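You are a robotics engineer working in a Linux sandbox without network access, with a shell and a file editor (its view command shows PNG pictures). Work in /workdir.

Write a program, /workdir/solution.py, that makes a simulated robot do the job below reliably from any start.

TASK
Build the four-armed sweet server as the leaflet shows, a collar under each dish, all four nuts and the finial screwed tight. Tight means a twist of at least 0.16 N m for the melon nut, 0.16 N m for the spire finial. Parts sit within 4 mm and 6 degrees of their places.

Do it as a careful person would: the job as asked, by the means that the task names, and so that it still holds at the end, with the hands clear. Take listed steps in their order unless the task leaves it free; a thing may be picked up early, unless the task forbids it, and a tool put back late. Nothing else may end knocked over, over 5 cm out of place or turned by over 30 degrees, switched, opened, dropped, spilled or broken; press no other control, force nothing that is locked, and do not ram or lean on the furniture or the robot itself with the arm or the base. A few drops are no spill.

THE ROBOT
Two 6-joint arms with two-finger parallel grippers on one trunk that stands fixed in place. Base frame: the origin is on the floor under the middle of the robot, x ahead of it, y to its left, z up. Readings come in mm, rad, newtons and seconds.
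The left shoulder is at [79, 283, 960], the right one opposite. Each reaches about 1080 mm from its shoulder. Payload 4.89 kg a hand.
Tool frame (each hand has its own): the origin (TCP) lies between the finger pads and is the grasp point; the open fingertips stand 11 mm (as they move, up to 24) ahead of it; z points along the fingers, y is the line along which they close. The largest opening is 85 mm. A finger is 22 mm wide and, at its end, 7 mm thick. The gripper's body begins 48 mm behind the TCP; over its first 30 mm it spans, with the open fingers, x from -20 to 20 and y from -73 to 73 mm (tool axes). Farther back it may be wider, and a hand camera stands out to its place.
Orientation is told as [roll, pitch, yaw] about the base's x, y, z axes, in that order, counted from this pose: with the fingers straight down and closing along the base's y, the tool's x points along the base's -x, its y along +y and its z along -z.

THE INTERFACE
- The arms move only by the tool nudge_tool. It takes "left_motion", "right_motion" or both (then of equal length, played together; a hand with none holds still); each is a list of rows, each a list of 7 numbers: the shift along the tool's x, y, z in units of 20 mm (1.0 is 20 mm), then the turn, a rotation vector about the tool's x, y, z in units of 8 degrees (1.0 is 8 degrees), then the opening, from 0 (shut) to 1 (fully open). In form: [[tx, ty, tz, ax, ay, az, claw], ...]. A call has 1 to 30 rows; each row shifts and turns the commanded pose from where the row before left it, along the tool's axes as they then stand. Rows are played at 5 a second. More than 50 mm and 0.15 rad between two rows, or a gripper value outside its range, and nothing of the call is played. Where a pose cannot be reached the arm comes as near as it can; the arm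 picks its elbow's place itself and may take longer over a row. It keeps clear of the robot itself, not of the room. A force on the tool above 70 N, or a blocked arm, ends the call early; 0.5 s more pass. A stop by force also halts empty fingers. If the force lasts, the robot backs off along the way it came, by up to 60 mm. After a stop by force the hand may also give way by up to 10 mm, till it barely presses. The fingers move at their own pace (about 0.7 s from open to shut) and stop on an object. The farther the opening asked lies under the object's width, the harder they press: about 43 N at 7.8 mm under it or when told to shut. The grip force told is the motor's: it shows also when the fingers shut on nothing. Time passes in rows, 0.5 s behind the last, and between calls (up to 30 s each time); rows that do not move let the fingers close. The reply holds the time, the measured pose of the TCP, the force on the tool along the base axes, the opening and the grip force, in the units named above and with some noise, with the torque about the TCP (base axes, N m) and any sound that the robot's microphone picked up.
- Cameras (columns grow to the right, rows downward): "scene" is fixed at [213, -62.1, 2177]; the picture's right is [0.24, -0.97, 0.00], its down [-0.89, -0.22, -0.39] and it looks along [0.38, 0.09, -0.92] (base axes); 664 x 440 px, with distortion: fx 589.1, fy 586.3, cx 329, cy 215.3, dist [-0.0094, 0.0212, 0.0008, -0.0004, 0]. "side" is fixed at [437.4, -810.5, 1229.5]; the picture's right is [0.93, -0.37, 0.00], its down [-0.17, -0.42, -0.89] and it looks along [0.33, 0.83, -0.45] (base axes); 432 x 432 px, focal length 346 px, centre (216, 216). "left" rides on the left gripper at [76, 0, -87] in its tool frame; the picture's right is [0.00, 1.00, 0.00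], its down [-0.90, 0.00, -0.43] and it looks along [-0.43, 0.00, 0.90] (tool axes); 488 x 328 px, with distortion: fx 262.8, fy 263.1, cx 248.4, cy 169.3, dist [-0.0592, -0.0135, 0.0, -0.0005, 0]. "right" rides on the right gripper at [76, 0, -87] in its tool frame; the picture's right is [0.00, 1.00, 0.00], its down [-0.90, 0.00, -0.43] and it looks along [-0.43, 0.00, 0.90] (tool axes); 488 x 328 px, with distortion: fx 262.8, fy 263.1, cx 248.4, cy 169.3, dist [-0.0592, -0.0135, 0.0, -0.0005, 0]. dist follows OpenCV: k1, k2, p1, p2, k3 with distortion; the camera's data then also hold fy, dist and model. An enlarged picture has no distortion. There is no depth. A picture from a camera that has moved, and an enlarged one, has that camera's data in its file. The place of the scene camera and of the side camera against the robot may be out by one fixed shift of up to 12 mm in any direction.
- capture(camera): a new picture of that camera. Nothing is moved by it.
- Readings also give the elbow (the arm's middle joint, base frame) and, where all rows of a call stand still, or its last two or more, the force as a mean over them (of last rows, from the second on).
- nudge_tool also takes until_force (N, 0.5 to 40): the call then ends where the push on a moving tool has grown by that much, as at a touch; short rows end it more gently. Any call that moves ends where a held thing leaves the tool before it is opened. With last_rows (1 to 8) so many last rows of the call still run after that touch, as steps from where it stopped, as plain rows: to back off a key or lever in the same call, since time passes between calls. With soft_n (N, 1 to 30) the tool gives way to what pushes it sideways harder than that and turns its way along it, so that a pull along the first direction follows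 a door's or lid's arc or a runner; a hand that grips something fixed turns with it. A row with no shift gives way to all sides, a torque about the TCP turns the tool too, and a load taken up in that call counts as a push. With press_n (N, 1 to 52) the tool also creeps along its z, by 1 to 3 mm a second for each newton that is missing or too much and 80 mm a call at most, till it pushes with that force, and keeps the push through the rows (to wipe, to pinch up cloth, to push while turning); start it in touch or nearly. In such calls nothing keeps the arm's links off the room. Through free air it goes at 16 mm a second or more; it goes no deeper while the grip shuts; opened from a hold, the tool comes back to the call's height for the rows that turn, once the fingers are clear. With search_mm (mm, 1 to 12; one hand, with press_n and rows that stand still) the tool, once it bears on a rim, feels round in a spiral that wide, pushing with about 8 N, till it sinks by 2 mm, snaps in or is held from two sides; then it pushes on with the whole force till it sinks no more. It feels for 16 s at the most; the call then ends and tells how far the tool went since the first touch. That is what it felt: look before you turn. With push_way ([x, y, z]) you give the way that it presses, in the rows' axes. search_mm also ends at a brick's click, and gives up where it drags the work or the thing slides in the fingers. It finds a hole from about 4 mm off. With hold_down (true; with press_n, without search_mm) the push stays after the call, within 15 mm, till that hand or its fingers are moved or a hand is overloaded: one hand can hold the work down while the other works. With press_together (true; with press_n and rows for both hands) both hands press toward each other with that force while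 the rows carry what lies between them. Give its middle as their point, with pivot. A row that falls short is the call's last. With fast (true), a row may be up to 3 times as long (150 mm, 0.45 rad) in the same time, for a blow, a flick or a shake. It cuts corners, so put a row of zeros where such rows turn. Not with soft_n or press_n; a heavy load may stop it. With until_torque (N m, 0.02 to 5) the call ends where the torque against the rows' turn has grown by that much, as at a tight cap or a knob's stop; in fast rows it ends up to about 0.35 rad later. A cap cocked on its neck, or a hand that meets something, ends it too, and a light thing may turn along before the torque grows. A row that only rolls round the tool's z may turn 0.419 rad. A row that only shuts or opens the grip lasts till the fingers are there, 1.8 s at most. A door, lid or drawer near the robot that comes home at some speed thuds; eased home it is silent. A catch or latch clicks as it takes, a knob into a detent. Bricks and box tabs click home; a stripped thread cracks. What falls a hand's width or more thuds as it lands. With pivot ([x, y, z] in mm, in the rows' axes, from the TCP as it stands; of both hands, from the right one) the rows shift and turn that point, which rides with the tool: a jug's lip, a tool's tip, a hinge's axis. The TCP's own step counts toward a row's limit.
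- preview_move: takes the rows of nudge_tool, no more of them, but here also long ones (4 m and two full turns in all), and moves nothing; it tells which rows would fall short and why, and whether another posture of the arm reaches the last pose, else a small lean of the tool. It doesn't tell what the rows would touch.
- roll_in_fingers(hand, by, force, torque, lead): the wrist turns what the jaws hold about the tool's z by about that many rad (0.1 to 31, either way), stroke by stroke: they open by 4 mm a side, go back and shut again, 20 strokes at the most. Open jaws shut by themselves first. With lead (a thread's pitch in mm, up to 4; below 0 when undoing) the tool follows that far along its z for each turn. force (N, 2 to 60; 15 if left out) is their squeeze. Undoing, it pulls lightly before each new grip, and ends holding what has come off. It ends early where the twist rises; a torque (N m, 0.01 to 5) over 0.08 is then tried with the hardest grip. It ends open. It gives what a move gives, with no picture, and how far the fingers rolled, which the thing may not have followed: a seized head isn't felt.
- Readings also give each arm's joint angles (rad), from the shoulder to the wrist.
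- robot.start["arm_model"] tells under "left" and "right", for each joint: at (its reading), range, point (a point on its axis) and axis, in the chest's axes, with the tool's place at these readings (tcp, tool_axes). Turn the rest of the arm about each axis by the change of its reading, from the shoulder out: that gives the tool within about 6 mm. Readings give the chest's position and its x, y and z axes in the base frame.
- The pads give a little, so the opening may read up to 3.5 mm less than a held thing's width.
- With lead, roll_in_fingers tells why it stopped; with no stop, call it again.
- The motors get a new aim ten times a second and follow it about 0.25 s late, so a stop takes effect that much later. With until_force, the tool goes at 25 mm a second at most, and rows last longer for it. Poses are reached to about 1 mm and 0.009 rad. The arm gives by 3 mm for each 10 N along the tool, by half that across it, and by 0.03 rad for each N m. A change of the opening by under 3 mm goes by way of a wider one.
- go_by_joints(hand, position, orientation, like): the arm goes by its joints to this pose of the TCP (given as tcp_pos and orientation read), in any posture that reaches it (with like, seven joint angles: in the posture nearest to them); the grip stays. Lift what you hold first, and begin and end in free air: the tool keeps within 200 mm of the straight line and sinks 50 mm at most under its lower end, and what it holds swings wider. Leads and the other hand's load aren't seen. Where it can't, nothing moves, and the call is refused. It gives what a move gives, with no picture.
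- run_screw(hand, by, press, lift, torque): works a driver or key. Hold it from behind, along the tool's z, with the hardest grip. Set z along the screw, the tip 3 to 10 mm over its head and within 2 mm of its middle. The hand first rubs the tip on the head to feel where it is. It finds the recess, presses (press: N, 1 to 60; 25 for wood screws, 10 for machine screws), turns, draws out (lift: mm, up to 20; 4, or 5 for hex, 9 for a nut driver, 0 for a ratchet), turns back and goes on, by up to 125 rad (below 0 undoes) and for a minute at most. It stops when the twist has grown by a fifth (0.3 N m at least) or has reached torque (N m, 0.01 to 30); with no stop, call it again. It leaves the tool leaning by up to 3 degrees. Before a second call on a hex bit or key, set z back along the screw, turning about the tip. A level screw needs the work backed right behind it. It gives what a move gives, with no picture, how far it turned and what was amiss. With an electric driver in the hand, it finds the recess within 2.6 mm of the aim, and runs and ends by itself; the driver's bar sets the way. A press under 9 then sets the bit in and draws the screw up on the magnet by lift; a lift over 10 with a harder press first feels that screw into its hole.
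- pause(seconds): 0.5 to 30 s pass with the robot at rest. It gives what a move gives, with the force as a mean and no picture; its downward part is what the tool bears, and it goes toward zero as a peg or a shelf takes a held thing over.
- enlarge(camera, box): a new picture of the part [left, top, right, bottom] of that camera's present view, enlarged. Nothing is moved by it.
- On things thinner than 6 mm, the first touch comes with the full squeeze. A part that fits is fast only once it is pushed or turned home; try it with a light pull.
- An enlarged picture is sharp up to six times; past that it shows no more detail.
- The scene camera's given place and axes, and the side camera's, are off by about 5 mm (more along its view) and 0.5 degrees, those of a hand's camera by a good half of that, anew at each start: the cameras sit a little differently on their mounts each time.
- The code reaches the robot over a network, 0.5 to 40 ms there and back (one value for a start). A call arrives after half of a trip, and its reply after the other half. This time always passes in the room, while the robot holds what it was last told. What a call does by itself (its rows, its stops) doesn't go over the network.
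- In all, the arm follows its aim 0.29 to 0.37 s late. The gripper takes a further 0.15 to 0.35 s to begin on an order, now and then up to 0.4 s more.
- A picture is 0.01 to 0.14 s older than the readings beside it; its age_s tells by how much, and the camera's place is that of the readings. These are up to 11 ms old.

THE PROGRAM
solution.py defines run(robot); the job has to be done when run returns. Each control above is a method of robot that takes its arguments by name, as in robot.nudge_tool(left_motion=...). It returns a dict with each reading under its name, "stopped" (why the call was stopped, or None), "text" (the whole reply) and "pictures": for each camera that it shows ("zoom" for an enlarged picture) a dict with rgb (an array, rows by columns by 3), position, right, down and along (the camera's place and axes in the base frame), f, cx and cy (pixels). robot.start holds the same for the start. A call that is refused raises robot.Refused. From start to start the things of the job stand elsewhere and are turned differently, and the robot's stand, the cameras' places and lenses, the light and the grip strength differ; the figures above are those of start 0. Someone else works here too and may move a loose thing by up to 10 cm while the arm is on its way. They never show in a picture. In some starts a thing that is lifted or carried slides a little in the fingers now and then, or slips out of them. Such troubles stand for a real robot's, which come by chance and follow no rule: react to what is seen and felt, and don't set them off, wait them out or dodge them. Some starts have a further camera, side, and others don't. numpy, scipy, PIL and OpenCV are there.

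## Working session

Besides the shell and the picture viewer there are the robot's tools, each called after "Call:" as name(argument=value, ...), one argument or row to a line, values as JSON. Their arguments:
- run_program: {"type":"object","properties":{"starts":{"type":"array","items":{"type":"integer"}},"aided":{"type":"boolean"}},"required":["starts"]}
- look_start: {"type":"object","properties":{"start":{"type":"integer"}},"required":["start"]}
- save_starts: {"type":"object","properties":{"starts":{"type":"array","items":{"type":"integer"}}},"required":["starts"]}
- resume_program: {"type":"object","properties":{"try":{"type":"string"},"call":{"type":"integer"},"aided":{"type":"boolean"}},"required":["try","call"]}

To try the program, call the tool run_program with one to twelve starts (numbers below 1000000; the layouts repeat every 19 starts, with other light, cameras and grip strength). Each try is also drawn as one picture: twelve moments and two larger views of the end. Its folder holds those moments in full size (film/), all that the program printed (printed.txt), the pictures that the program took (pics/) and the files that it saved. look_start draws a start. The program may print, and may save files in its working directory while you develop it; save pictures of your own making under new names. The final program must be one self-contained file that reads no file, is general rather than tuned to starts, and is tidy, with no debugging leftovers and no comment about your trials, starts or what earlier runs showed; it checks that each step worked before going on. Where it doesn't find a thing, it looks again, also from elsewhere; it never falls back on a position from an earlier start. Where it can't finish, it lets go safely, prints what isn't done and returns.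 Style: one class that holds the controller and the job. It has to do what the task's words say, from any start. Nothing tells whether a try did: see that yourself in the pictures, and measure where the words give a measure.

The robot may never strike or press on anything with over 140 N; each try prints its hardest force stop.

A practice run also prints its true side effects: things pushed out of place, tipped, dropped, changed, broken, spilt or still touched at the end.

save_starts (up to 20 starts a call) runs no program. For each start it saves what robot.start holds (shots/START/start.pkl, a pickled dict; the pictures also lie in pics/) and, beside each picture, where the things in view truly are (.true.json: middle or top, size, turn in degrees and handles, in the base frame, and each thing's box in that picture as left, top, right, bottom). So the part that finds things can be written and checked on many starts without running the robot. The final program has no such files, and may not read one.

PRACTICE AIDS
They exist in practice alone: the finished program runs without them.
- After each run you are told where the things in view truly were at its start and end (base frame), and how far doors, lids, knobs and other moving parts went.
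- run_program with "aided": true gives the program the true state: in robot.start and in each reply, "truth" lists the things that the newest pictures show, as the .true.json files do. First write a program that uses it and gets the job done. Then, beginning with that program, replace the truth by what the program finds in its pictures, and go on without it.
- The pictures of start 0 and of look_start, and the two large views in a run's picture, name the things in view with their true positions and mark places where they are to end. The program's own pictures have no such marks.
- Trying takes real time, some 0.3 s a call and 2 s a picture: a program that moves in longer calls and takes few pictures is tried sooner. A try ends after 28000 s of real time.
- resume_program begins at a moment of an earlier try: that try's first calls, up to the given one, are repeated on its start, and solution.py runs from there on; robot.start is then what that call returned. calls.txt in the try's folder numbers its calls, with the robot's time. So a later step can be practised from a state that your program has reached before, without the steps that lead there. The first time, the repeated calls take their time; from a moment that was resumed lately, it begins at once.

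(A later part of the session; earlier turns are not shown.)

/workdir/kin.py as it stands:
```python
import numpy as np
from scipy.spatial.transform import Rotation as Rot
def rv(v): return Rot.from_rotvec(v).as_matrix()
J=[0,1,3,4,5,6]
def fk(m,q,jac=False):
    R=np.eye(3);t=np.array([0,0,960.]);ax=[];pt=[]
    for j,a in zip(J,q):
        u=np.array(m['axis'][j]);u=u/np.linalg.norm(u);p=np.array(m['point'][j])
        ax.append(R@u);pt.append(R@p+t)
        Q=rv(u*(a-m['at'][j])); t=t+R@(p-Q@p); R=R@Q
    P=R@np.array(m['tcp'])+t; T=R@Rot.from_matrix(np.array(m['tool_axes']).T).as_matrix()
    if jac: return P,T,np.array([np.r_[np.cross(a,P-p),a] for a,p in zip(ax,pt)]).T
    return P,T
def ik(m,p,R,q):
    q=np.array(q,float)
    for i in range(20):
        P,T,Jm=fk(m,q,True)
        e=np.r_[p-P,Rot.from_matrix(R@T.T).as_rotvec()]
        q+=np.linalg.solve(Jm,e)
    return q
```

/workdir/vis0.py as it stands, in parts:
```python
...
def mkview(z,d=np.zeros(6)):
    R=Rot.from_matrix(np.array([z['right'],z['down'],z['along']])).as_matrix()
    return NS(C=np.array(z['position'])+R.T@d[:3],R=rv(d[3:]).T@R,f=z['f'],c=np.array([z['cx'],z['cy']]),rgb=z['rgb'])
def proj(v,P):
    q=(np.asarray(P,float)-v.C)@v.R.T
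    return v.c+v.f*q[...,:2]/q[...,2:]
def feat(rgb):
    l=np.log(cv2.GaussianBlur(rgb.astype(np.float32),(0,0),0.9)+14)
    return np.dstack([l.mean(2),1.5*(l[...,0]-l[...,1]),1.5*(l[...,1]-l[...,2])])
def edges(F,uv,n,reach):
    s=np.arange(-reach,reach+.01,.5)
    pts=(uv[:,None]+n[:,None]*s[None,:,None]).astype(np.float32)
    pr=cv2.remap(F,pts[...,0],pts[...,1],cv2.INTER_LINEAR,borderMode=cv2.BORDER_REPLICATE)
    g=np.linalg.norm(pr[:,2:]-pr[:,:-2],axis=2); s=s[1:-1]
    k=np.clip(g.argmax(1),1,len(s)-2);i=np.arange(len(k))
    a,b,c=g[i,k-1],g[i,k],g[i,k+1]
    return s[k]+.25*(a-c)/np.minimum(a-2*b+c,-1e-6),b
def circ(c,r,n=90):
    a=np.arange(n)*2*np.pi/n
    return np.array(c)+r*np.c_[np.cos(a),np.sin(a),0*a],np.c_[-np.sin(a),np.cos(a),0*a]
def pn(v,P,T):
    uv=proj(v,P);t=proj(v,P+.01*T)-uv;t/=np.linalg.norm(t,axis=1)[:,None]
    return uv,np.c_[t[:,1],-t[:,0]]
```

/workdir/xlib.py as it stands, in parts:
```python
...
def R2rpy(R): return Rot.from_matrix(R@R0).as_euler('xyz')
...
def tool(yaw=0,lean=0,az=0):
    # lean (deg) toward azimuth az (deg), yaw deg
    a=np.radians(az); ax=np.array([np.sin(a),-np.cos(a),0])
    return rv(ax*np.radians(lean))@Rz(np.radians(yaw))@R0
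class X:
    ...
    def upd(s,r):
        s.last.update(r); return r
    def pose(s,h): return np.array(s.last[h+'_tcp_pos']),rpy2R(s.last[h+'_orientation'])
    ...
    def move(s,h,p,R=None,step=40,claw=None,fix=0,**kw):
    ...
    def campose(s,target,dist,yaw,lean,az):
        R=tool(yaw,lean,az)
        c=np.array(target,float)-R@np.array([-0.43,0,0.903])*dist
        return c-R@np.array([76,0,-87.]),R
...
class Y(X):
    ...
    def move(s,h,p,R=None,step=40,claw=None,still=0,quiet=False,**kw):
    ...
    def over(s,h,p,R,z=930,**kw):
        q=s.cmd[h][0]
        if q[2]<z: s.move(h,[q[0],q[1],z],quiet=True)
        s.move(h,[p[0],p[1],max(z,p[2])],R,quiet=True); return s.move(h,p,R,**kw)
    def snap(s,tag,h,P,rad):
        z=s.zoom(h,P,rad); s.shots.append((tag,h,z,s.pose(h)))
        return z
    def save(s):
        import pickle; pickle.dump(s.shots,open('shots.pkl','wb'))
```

View /workdir/pics/m.png

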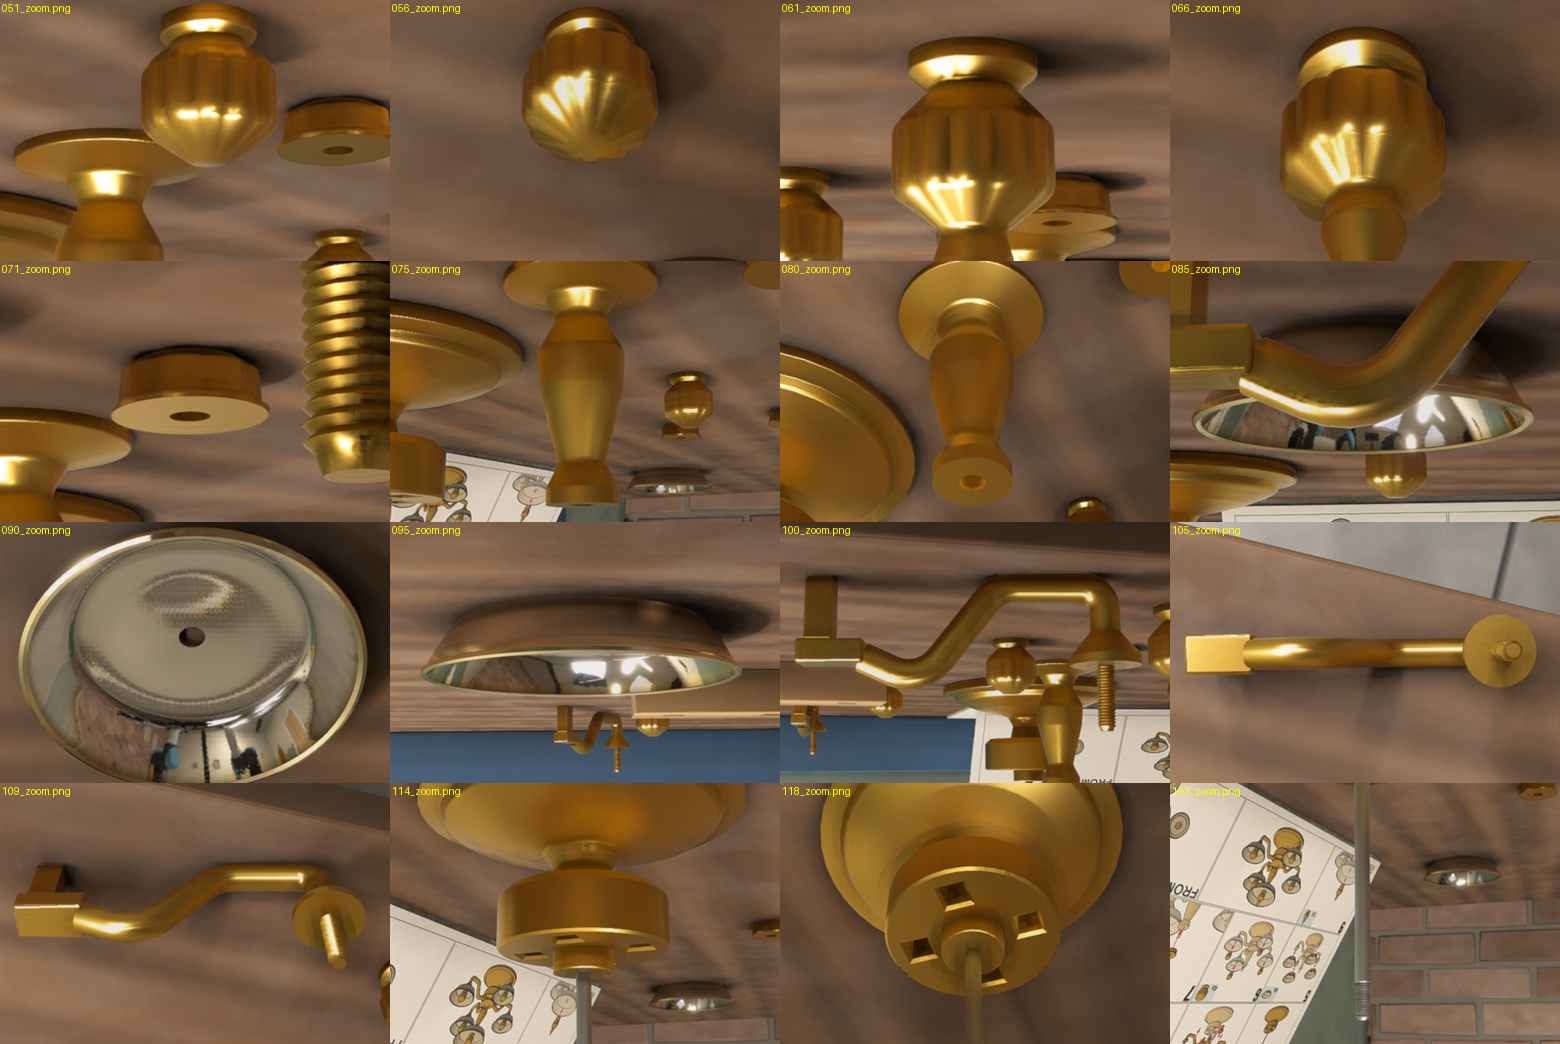

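```bash
cd /workdir; cat > cal1.py <<'EOF'
import pickle
from vis0 import *
np.set_printoptions(precision=3,suppress=True,linewidth=200)
S=[s for f in('004','006') for s in pickle.load(open(f'runs/{f}_start0/shots.pkl','rb')) if s[0]=='collar']
Fs=[feat(s[2]['rgb']) for s in S]
x=np.r_[np.load('cal0.npy'),724.3,0.1,750,14.3,3.6]
def model(x):
    a,b=circ(x[6:9],x[9]),circ(x[6:9],x[10],30)
    return np.r_[a[0],b[0]],np.r_[a[1],b[1]]
for reach in (25,14,8,4,3,3):
    obs=[]
    for s,F in zip(S,Fs):
        uv,n=pn(mkview(s[2],x[:6]),*model(x)); d,g=edges(F,uv,n,reach); obs.append((uv+n*d[:,None],n,g))
    def res(x): return np.concatenate([((proj(mkview(s[2],x[:6]),model(x)[0])-o[0])*o[1]).sum(1) for s,o in zip(S,obs)])
    r=least_squares(res,x,loss='cauchy',f_scale=reach/5,x_scale='jac'); x=r.x
print(x,np.median(np.abs(r.fun)))
for s,o in zip(S,obs):
    v=mkview(s[2],x[:6]); e=((proj(v,model(x)[0])-o[0])*o[1]).sum(1)
    A=np.c_[o[1],np.ones(len(e))][:90];k=least_squares(lambda k:A@k-e[:90],np.zeros(3),loss='cauchy',f_scale=.5).x
    print(np.round(k*np.linalg.norm(v.C-x[6:9])/v.f,2),end=' ')
np.save('cal1.npy',x[:6])
EOF
python3 cal1.py
cat > grid.py <<'EOF'
import pickle
from vis0 import *
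S=pickle.load(open('runs/006_start0/shots.pkl','rb'));cal=np.load('cal1.npy')
def views(tag): return [mkview(s[2],cal) for s in S if s[0]==tag]
def grid(v,O,ur,zr,sc,e=None,step=5):
    O=np.array(O,float)
    if e is None:
        d=O-v.C;e=np.array([d[1],-d[0],0]);e/=np.linalg.norm(e)
    u=np.arange(ur[0],ur[1],1/sc);z=np.arange(zr[1],zr[0],-1/sc)
    P=O+u[None,:,None]*e+z[:,None,None]*np.array([0,0,1.])
    uv=proj(v,P).astype(np.float32)
    im=cv2.remap(v.rgb,uv[...,0],uv[...,1],cv2.INTER_CUBIC);o=im.copy()
    for k in range(int(np.ceil(ur[0]/step))*step,int(ur[1]),step):
        X=int(round((k-ur[0])*sc));cv2.line(o,(X,0),(X,im.shape[0]),(0,255,255),1)
    for k in range(int(np.ceil(zr[0]/step))*step,int(zr[1]),step):
        Y=int(round((zr[1]-k)*sc));cv2.line(o,(0,Y),(im.shape[1],Y),(0,255,255),1)
    im=cv2.addWeighted(im,.7,o,.3,0)
    for k in range(int(np.ceil(ur[0]/10))*10,int(ur[1]),10): cv2.putText(im,str(k),(int((k-ur[0])*sc),12),0,.4,(255,255,255))
    for k in range(int(np.ceil(zr[0]/10))*10,int(zr[1]),10): cv2.putText(im,str(k),(0,int((zr[1]-k)*sc)),0,.4,(255,255,255))
    return im
def tri(vs,uvs):
    A=np.zeros((3,3));b=np.zeros(3)
    for v,uv in zip(vs,uvs):
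        d=v.R.T@np.r_[(np.array(uv)-v.c)/v.f,1];d/=np.linalg.norm(d);M=np.eye(3)-np.outer(d,d);A+=M;b+=M@v.C
    return np.linalg.solve(A,b)
def pack(ims,out):
    h=max(i.shape[0] for i in ims)
    cv2.imwrite(out,np.hstack([np.pad(i,((0,h-i.shape[0]),(0,4),(0,0))) for i in ims])[...,::-1])
EOF
python3 - <<'EOF'
from grid import *
n=tri(views('fin'),[(209/.8,163/.8),((590-390)/.8,152/.8)]);print('\nnut',n)
f=tri(views('nut'),[((973-780)/.8,58/.8),((1362-1170)/.8,80/.8)]);print('fin',f)
c=tri(views('col'),[((582-390)/.8,(503-261)/.8),((972-780)/.8,(481-261)/.8)]);print('col',c)
b=tri(views('base'),[((583-390)/.8,(970-783)/.8),((973-780)/.8,(950-783)/.8)]);print('base',b)
pack([grid(views('fin')[0],[*n[:2],740],(-16,16),(-3,36),14),grid(views('nut')[0],[*f[:2],740],(-16,16),(-3,36),14),grid(views('collar2')[0],[724.4,.1,740],(-17,17),(-5,16),14),grid(views('col')[0],[*c[:2],740],(-30,30),(-5,80),9)],'pics/g1.png')
a=np.radians(104)
pack([grid(views('arm')[0],[600,-111,740],(-60,60),(-5,55),13,np.array([np.cos(a),np.sin(a),0]))],'pics/g2.png')
EOF
```

```text
[  0.955  -0.25   -0.215  -0.004   0.001   0.005 724.276   0.154 749.629  14.064   3.56 ] 0.9068639459814147
[0.18 0.09 0.04] [ 0.08 -0.19 -0.01] [-0.05  0.06 -0.05] [ 0.19  0.03 -0.06] [0.15 0.32 0.06] [ 0.26 -0.1   0.08] [ 0.11 -0.06  0.03] [-0.1  -0.09  0.02] [ 0.22 -0.18  0.02] [-0.14  0.07  0.03] [ 0.03 -0.05 -0.03] [-0.09  0.02  0.01] [-0.12  0.06 -0.02] [ 0.08  0.05 -0.06] [-0.23 -0.29  0.09] [ 0.14 -0.23 -0.05] [-0.17  0.06  0.  ] [-0.02  0.13  0.02] [-0.23 -0.26  0.01] 
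nut [714.75980937 -60.6405656  766.7949443 ]
fin [627.87481631 -17.82349397 739.7353305 ]
col [792.52715959  -5.42626067 813.77641699]
base [909.21355549  12.99553522 812.95313519]
```

View /workdir/pics/g1.png

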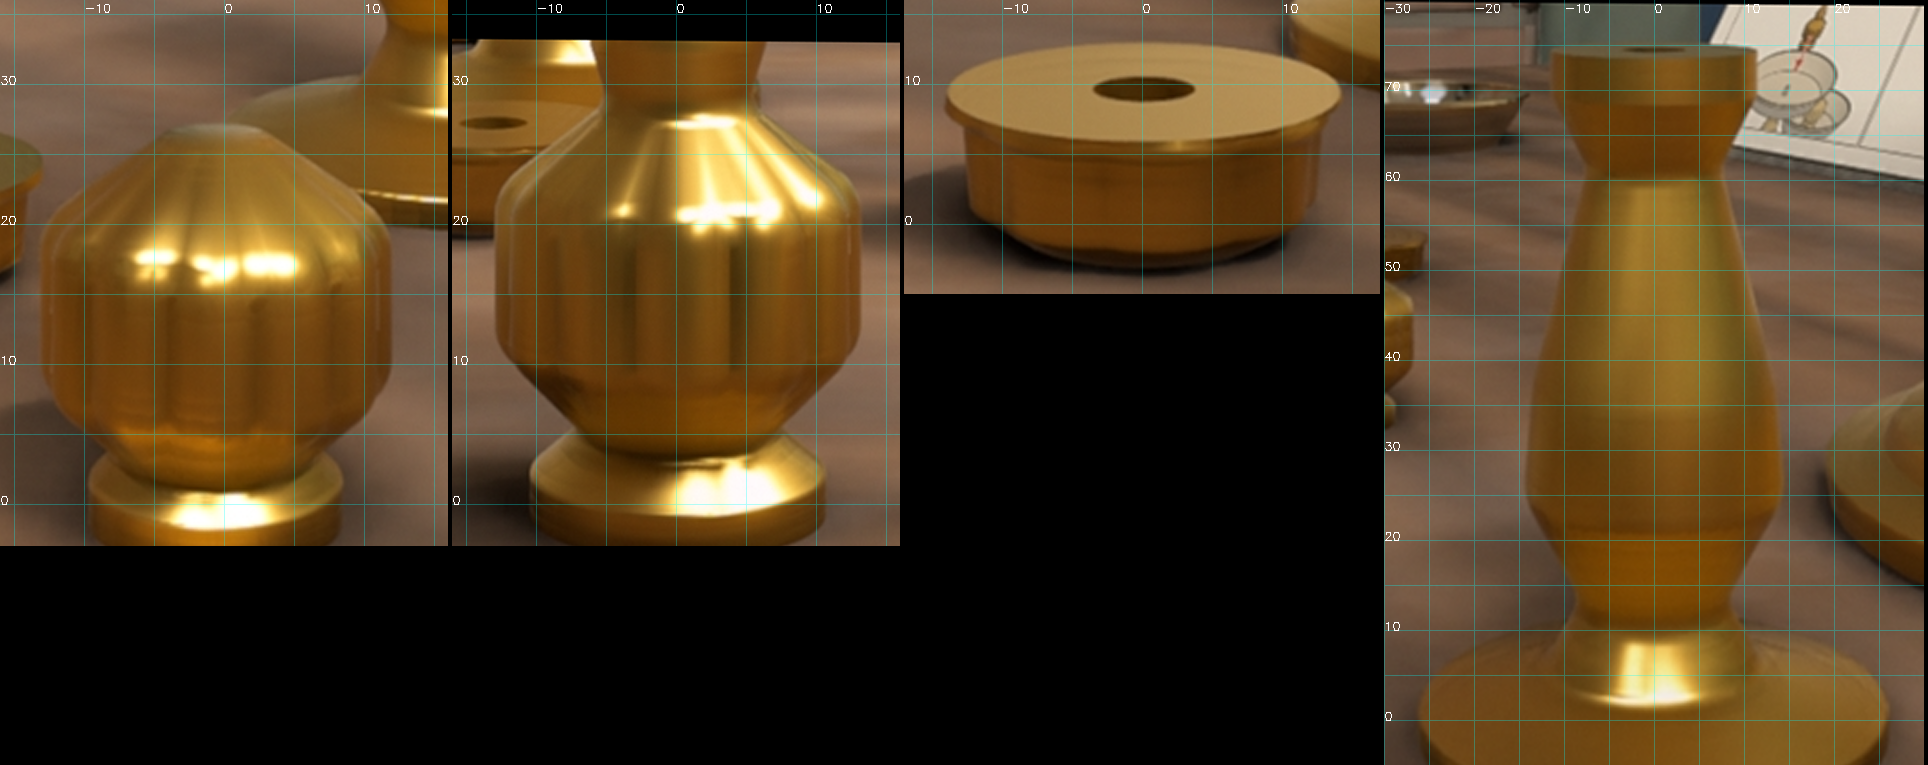

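View /workdir/pics/g2.png

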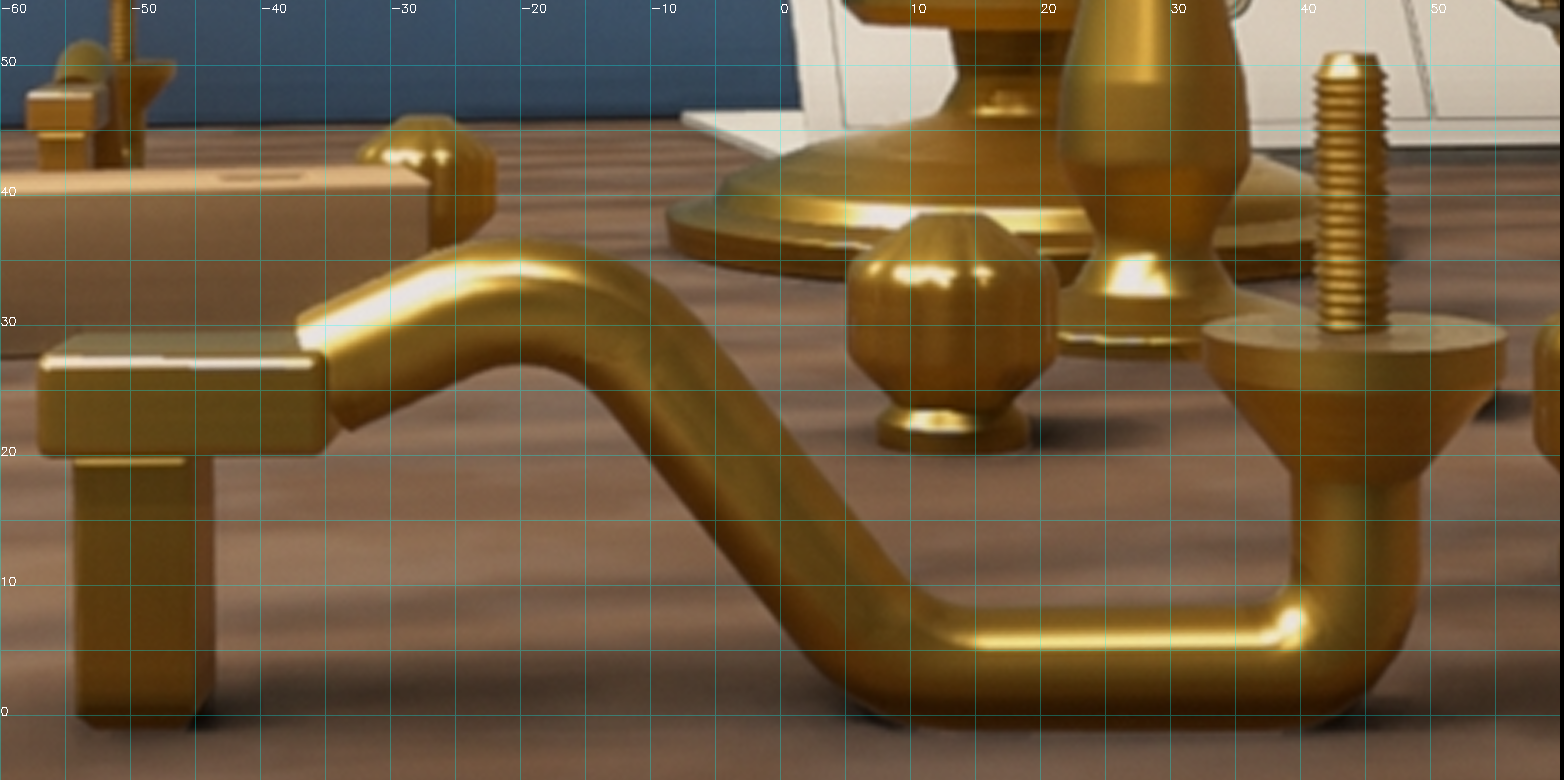

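```bash
cd /workdir; cat > solution.py <<'EOF'
import sys,os,time,pickle
sys.path.insert(0,'/workdir')
from xlib import *
def run(robot):
    x=Y(robot)
    h='right'
    log=[]
    rng=np.random.default_rng(0)
    def gb(p,R,tag):
        t=time.time()
        r=x.upd(robot.go_by_joints(hand=h,position=list(map(float,p)),orientation=list(map(float,R2rpy(R))),like=x.last[h+'_joint angles'])); x.cmd[h]=(p,R)
        rec(tag,r,time.time()-t)
    def rec(tag,r,dt):
        c=robot.capture(camera=h)['pictures'][h]; c.pop('rgb')
        log.append((tag,x.cmd[h],x.pose(h),r[h+'_joint angles'],c,r['t'],dt))
    P=np.array([700,-200,900.])
    for i in range(30): gb(P+rng.uniform(-4,4,3),tool(rng.uniform(-.5,.5),rng.uniform(0,.5),rng.uniform(0,360)),'g')
    for i in range(12): gb(P+[.2*i,0,0],tool(),'gx')
    for i in range(12): gb(P+[0,0,-1.*i],tool(),'gz')
    for i in range(12): rec('nz',x.move(h,P+[0,0,-12.-i],quiet=True),0)
    for i in range(8): gb(P+rng.uniform(-100,100,3),tool(rng.uniform(-50,50),rng.uniform(0,25),rng.uniform(0,360)),'G')
    pickle.dump((robot.start['arm_model'],log),open('log.pkl','wb'))
EOF
```

```text
(no output)
```

Call:
run_program(
  starts=[0],
)

```text
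start 0: the program ran to its end; ended at 67 s after 148 calls; force stops 0; side effects: none; picture: runs/007_start0/film.png
truly, at the start (base frame, mm): sweet server base middle [910.0, 14.0, 825.0], turned -93.0 degrees; scroll arm middle [1014.0, -152.0, 764.0], turned 8.0 degrees; leaf collar middle [779.0, 239.0, 745.0], turned 106.0 degrees; small sweet dish middle [690.0, 115.0, 750.0], turned 83.0 degrees; scroll arm middle [596.0, 132.0, 764.0], turned 96.0 degrees; leaf collar middle [637.0, 388.0, 745.0], turned -149.0 degrees; small sweet dish middle [805.0, 565.0, 750.0], turned -139.0 degrees; scroll arm middle [1038.0, -339.0, 764.0], turned 29.0 degrees; leaf collar middle [768.0, 364.0, 745.0], turned 22.0 degrees; small sweet dish middle [668.0, 276.0, 750.0], turned -32.0 degrees; scroll arm middle [600.0, -111.0, 764.0], turned 104.0 degrees; leaf collar middle [857.0, 250.0, 745.0], turned -41.0 degrees; small sweet dish middle [963.0, 487.0, 750.0], turned -86.0 degrees; flanged column middle [793.0, -5.0, 777.0], turned 94.0 degrees; leaf collar middle [725.0, 0.0, 745.0], turned -163.0 degrees; large sweet dish middle [697.0, -349.0, 750.0], turned 3.0 degrees
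truly, at the end (base frame, mm): sweet server base middle [910.0, 14.0, 825.0], turned -93.0 degrees; scroll arm middle [1014.0, -152.0, 764.0], turned 8.0 degrees; leaf collar middle [779.0, 239.0, 745.0], turned 106.0 degrees; small sweet dish middle [690.0, 115.0, 750.0], turned 83.0 degrees; scroll arm middle [596.0, 132.0, 764.0], turned 96.0 degrees; leaf collar middle [637.0, 388.0, 745.0], turned -149.0 degrees; small sweet dish middle [805.0, 565.0, 750.0], turned -139.0 degrees; scroll arm middle [1038.0, -339.0, 764.0], turned 29.0 degrees; leaf collar middle [768.0, 364.0, 745.0], turned 22.0 degrees; small sweet dish middle [668.0, 276.0, 750.0], turned -32.0 degrees; scroll arm middle [600.0, -111.0, 764.0], turned 104.0 degrees; leaf collar middle [857.0, 250.0, 745.0], turned -41.0 degrees; small sweet dish middle [963.0, 487.0, 750.0], turned -86.0 degrees; flanged column middle [793.0, -5.0, 777.0], turned 94.0 degrees; leaf collar middle [725.0, 0.0, 745.0], turned -163.0 degrees; large sweet dish middle [697.0, -349.0, 750.0], turned 3.0 degrees
```

```bash
cd /workdir; python3 - <<'EOF'
import pickle,glob,numpy as np
from kin import *
np.set_printoptions(precision=2,suppress=True,linewidth=220)
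m,log=pickle.load(open(sorted(glob.glob('runs/*/log.pkl'))[-1],'rb'))
m=m['right']
a=np.arctan2(.43,.9028);M=np.array([[0,1,0],[-np.cos(a),0,-np.sin(a)],[-np.sin(a),0,np.cos(a)]])
Q=[];E={}
for tag,(p,R),(P,T),q,c,t,dt in log:
    q=np.array(q)[J]
    Rc=Rot.from_matrix(np.array([c['right'],c['down'],c['along']])).as_matrix()
    T2=Rc.T@M
    qt=ik(m,P,T2,q);qc=ik(m,p,R,q)
    Q.append((tag,np.degrees(qt),np.degrees(qc),np.degrees(q)));E.setdefault(tag,[]).append(np.r_[P-p,1000*Rot.from_matrix(T2@R.T).as_rotvec(),dt])
for k,v in E.items(): print(k,'mean',np.mean(v,0),'sd',np.std(v,0))
print(np.array(E['gx'])[:,:3].T);print(np.array(E['gz'])[:,:3].T);print(np.array(E['nz'])[:,:3].T)
qt=np.array([q[1] for q in Q]);qc=np.array([q[2] for q in Q]);qr=np.array([q[3] for q in Q])
st=np.arange(.03,.25,.0001)
for j in range(6):
    z=np.abs(np.exp(2j*np.pi*qt[:66,j][None]/st[:,None]).mean(1));print(j,'step',st[z.argmax()].round(4),z.max().round(2),'true-cmd sd',(qt-qc)[:30,j].std().round(3),'true-read sd',(qt-qr)[:,j].std().round(3))
print([l[5] for l in log[-9:]])
EOF
```

```text
g mean [-0.15 -0.06 -0.04 -0.95  0.72  0.71  0.62] sd [0.31 0.27 0.3  2.3  2.8  2.68 0.07]
gx mean [-0.07  0.07 -0.27 -3.97  2.05  6.03  0.58] sd [0.27 0.2  0.09 0.13 0.16 0.13 0.07]
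gz mean [-0.02 -0.19 -0.22 -3.97  2.11  6.01  0.61] sd [0.16 0.12 0.32 0.13 0.21 0.14 0.09]
nz mean [-0.04  0.18  0.27 -4.02  2.19  5.99  0.  ] sd [0.46 0.71 0.45 0.2  0.22 0.11 0.  ]
G mean [-0.05 -0.04  0.05  0.28  0.38  0.58  1.04] sd [0.22 0.35 0.18 2.09 3.85 2.31 0.19]
[[ 0.1 -0.1 -0.3  0.4  0.2  0.  -0.2 -0.4 -0.6  0.2  0.  -0.2]
 [-0.2 -0.3 -0.3  0.2  0.2  0.2  0.2  0.2  0.2  0.2  0.1  0.1]
 [-0.4 -0.2 -0.2 -0.2 -0.2 -0.2 -0.2 -0.2 -0.2 -0.4 -0.4 -0.4]]
[[-0.1 -0.1  0.2  0.2  0.1  0.1  0.   0.  -0.3 -0.3 -0.1  0.1]
 [-0.3 -0.3 -0.4 -0.2 -0.1 -0.1 -0.1  0.  -0.1 -0.3 -0.3 -0.1]
 [-0.5 -0.2 -0.2 -0.4 -0.4  0.1  0.7 -0.3 -0.3 -0.4 -0.5 -0.3]]
[[ 0.7 -0.4 -0.6 -0.6 -0.3 -0.3  0.  -0.1  0.9 -0.2  0.1  0.3]
 [ 0.1  0.9  1.   1.   0.8  0.8 -0.2  0.   0.1 -0.2 -1.  -1.1]
 [-0.6  0.6  0.4  0.6  0.5  0.6  0.5  0.3  0.3  0.5  0.4 -0.8]]
0 step 0.0938 0.48 true-cmd sd 0.051 true-read sd 0.028
1 step 0.0325 0.32 true-cmd sd 0.089 true-read sd 0.037
2 step 0.0583 0.27 true-cmd sd 0.188 true-read sd 0.045
3 step 0.0361 0.33 true-cmd sd 0.258 true-read sd 0.045
4 step 0.2499 0.85 true-cmd sd 0.134 true-read sd 0.026
5 step 0.1019 0.45 true-cmd sd 0.158 true-read sd 0.027
[55.8, 57.1, 58.5, 59.8, 61.4, 62.8, 65.0, 66.2, 67.4]
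```

```bash
cd /workdir
cat > solution.py <<'EOF'
import sys,os,time
sys.path.insert(0,'/workdir')
from xlib import *
def run(robot):
    x=Y(robot)
    def gb(h,p,R):
        x.upd(robot.go_by_joints(hand=h,position=list(map(float,p)),orientation=list(map(float,R2rpy(R))),like=x.last[h+'_joint angles'])); x.cmd[h]=(np.array(p,float),R)
    h='right'
    gb('left',[560,250,1000],tool())
    C=np.array([540,250,1070.])
    p,R=x.campose(C,380,90,55,90); print(p); gb(h,[560,-150,1050],tool(90)); gb(h,p,R)
    x.snap('hand_side',h,C,130)
    gb('left',[560,250,1000],tool(-90)); C=np.array([560,250,1050.])
    for c in (1,.6,.3,0):
        r=x.move('left',x.cmd['left'][0],claw=c,still=4); x.shots.append(('L','left',None,x.pose('left'),r['left_finger_gap']))
        x.snap('hand_front',h,C,90)
    x.snap('hand_front',h,[560,250,990],30)
    gb('left',[500,500,1000],tool())
    gb(h,[560,-150,1000],tool(0))
    for tag,C,rad,views in [
           ('fin',[628,-18,765],30,[(0,50,0,200),(20,20,20,200)]),
           ('dishS',[668,276,750],35,[(35,54,35,260)]),
           ('rod',[909,13,880],40,[(20,55,20,230),(70,30,70,230)]),('leaflet',[1150,100,800],200,[(50,30,50,600)])]:
        for yaw,lean,az,d in views:
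            p,R=x.campose(C,d,yaw,lean,az)
            cz=(p+R@[76,0,-87])[2]
            if cz<800: p[2]+=800-cz
            x.over(h,p,R,z=960,still=3,quiet=True); x.snap(tag,h,C,rad)
    x.save()
EOF
```

```text
(no output)
```

Call:
run_program(
  starts=[0],
)

```text
start 0: the program ran to its end; ended at 49 s after 38 calls; force stops 0; side effects: none; picture: runs/008_start0/film.png
truly, at the start (base frame, mm): sweet server base middle [910.0, 14.0, 825.0], turned -93.0 degrees; scroll arm middle [1014.0, -152.0, 764.0], turned 8.0 degrees; leaf collar middle [779.0, 239.0, 745.0], turned 106.0 degrees; small sweet dish middle [690.0, 115.0, 750.0], turned 83.0 degrees; scroll arm middle [596.0, 132.0, 764.0], turned 96.0 degrees; leaf collar middle [637.0, 388.0, 745.0], turned -149.0 degrees; small sweet dish middle [805.0, 565.0, 750.0], turned -139.0 degrees; scroll arm middle [1038.0, -339.0, 764.0], turned 29.0 degrees; leaf collar middle [768.0, 364.0, 745.0], turned 22.0 degrees; small sweet dish middle [668.0, 276.0, 750.0], turned -32.0 degrees; scroll arm middle [600.0, -111.0, 764.0], turned 104.0 degrees; leaf collar middle [857.0, 250.0, 745.0], turned -41.0 degrees; small sweet dish middle [963.0, 487.0, 750.0], turned -86.0 degrees; flanged column middle [793.0, -5.0, 777.0], turned 94.0 degrees; leaf collar middle [725.0, 0.0, 745.0], turned -163.0 degrees; large sweet dish middle [697.0, -349.0, 750.0], turned 3.0 degrees
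truly, at the end (base frame, mm): sweet server base middle [910.0, 14.0, 825.0], turned -93.0 degrees; scroll arm middle [1014.0, -152.0, 764.0], turned 8.0 degrees; leaf collar middle [779.0, 239.0, 745.0], turned 106.0 degrees; small sweet dish middle [690.0, 115.0, 750.0], turned 83.0 degrees; scroll arm middle [596.0, 132.0, 764.0], turned 96.0 degrees; leaf collar middle [637.0, 388.0, 745.0], turned -149.0 degrees; small sweet dish middle [805.0, 565.0, 750.0], turned -139.0 degrees; scroll arm middle [1038.0, -339.0, 764.0], turned 29.0 degrees; leaf collar middle [768.0, 364.0, 745.0], turned 22.0 degrees; small sweet dish middle [668.0, 276.0, 750.0], turned -32.0 degrees; scroll arm middle [600.0, -111.0, 764.0], turned 104.0 degrees; leaf collar middle [857.0, 250.0, 745.0], turned -41.0 degrees; small sweet dish middle [963.0, 487.0, 750.0], turned -86.0 degrees; flanged column middle [793.0, -5.0, 777.0], turned 94.0 degrees; leaf collar middle [725.0, 0.0, 745.0], turned -163.0 degrees; large sweet dish middle [697.0, -349.0, 750.0], turned 3.0 degrees
[ 540.           -9.94818516 1145.32197974]
left t 11.4 err [0.  0.3 0.4] [-0.001  0.002 -0.   ] F [0.4, -0.3, -0.2] gap 85.2 None
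left t 13.6 err [0.  0.3 0.4] [-0.001  0.002 -0.   ] F [-0.5, -0.1, -0.5] gap 51.3 None
left t 15.7 err [0.  0.3 0.4] [-0.001  0.002 -0.   ] F [0.5, 0.2, -0.1] gap 25.1 None
left t 17.7 err [0.  0.3 0.4] [-0.001  0.002 -0.   ] F [-0.3, -1.3, 0.2] gap 0.0 None
```

```bash
cd /workdir; python3 - <<'EOF'
import grid,glob,pickle
from grid import *
S2=pickle.load(open(sorted(glob.glob('runs/*/shots.pkl'))[-1],'rb'))
v2=lambda t:[mkview(s[2],cal) for s in S2 if s[0]==t]
print([(s[3][0],s[4]) for s in S2 if s[0]=='L'])
ex=np.array([1.,0,0])
f=v2('hand_front')
pack([grid(v2('hand_side')[0],[560,250,1000],(-120,60),(-30,190),3,ex,10),grid(f[0],[560,250,1000],(-80,80),(-30,130),3.5,ex,10),grid(f[2],[560,250,1000],(-60,60),(-30,130),3.5,ex,10),grid(f[3],[560,250,1000],(-60,60),(-30,130),3.5,ex,10)],'pics/g1.png')
pack([grid(views('base')[0],[909.4,13.3,740],(-70,40),(-5,85),6),grid(v2('rod')[0],[909.4,13.3,740],(-10,10),(110,180),8),grid(v2('fin')[0],[627.9,-17.8,740],(-15,15),(0,58),10),grid(views('dishL')[0],[697,-349,740],(-65,-25),(-8,28),10),grid(v2('dishS')[0],[668,276,740],(-50,-15),(-8,28),10)],'pics/g2.png')
EOF
```

```text
[(array([ 560. ,  250.3, 1000.4]), 85.2), (array([ 560. ,  250.3, 1000.4]), 51.3), (array([ 560. ,  250.3, 1000.4]), 25.1), (array([ 560. ,  250.3, 1000.4]), 0.0)]
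```

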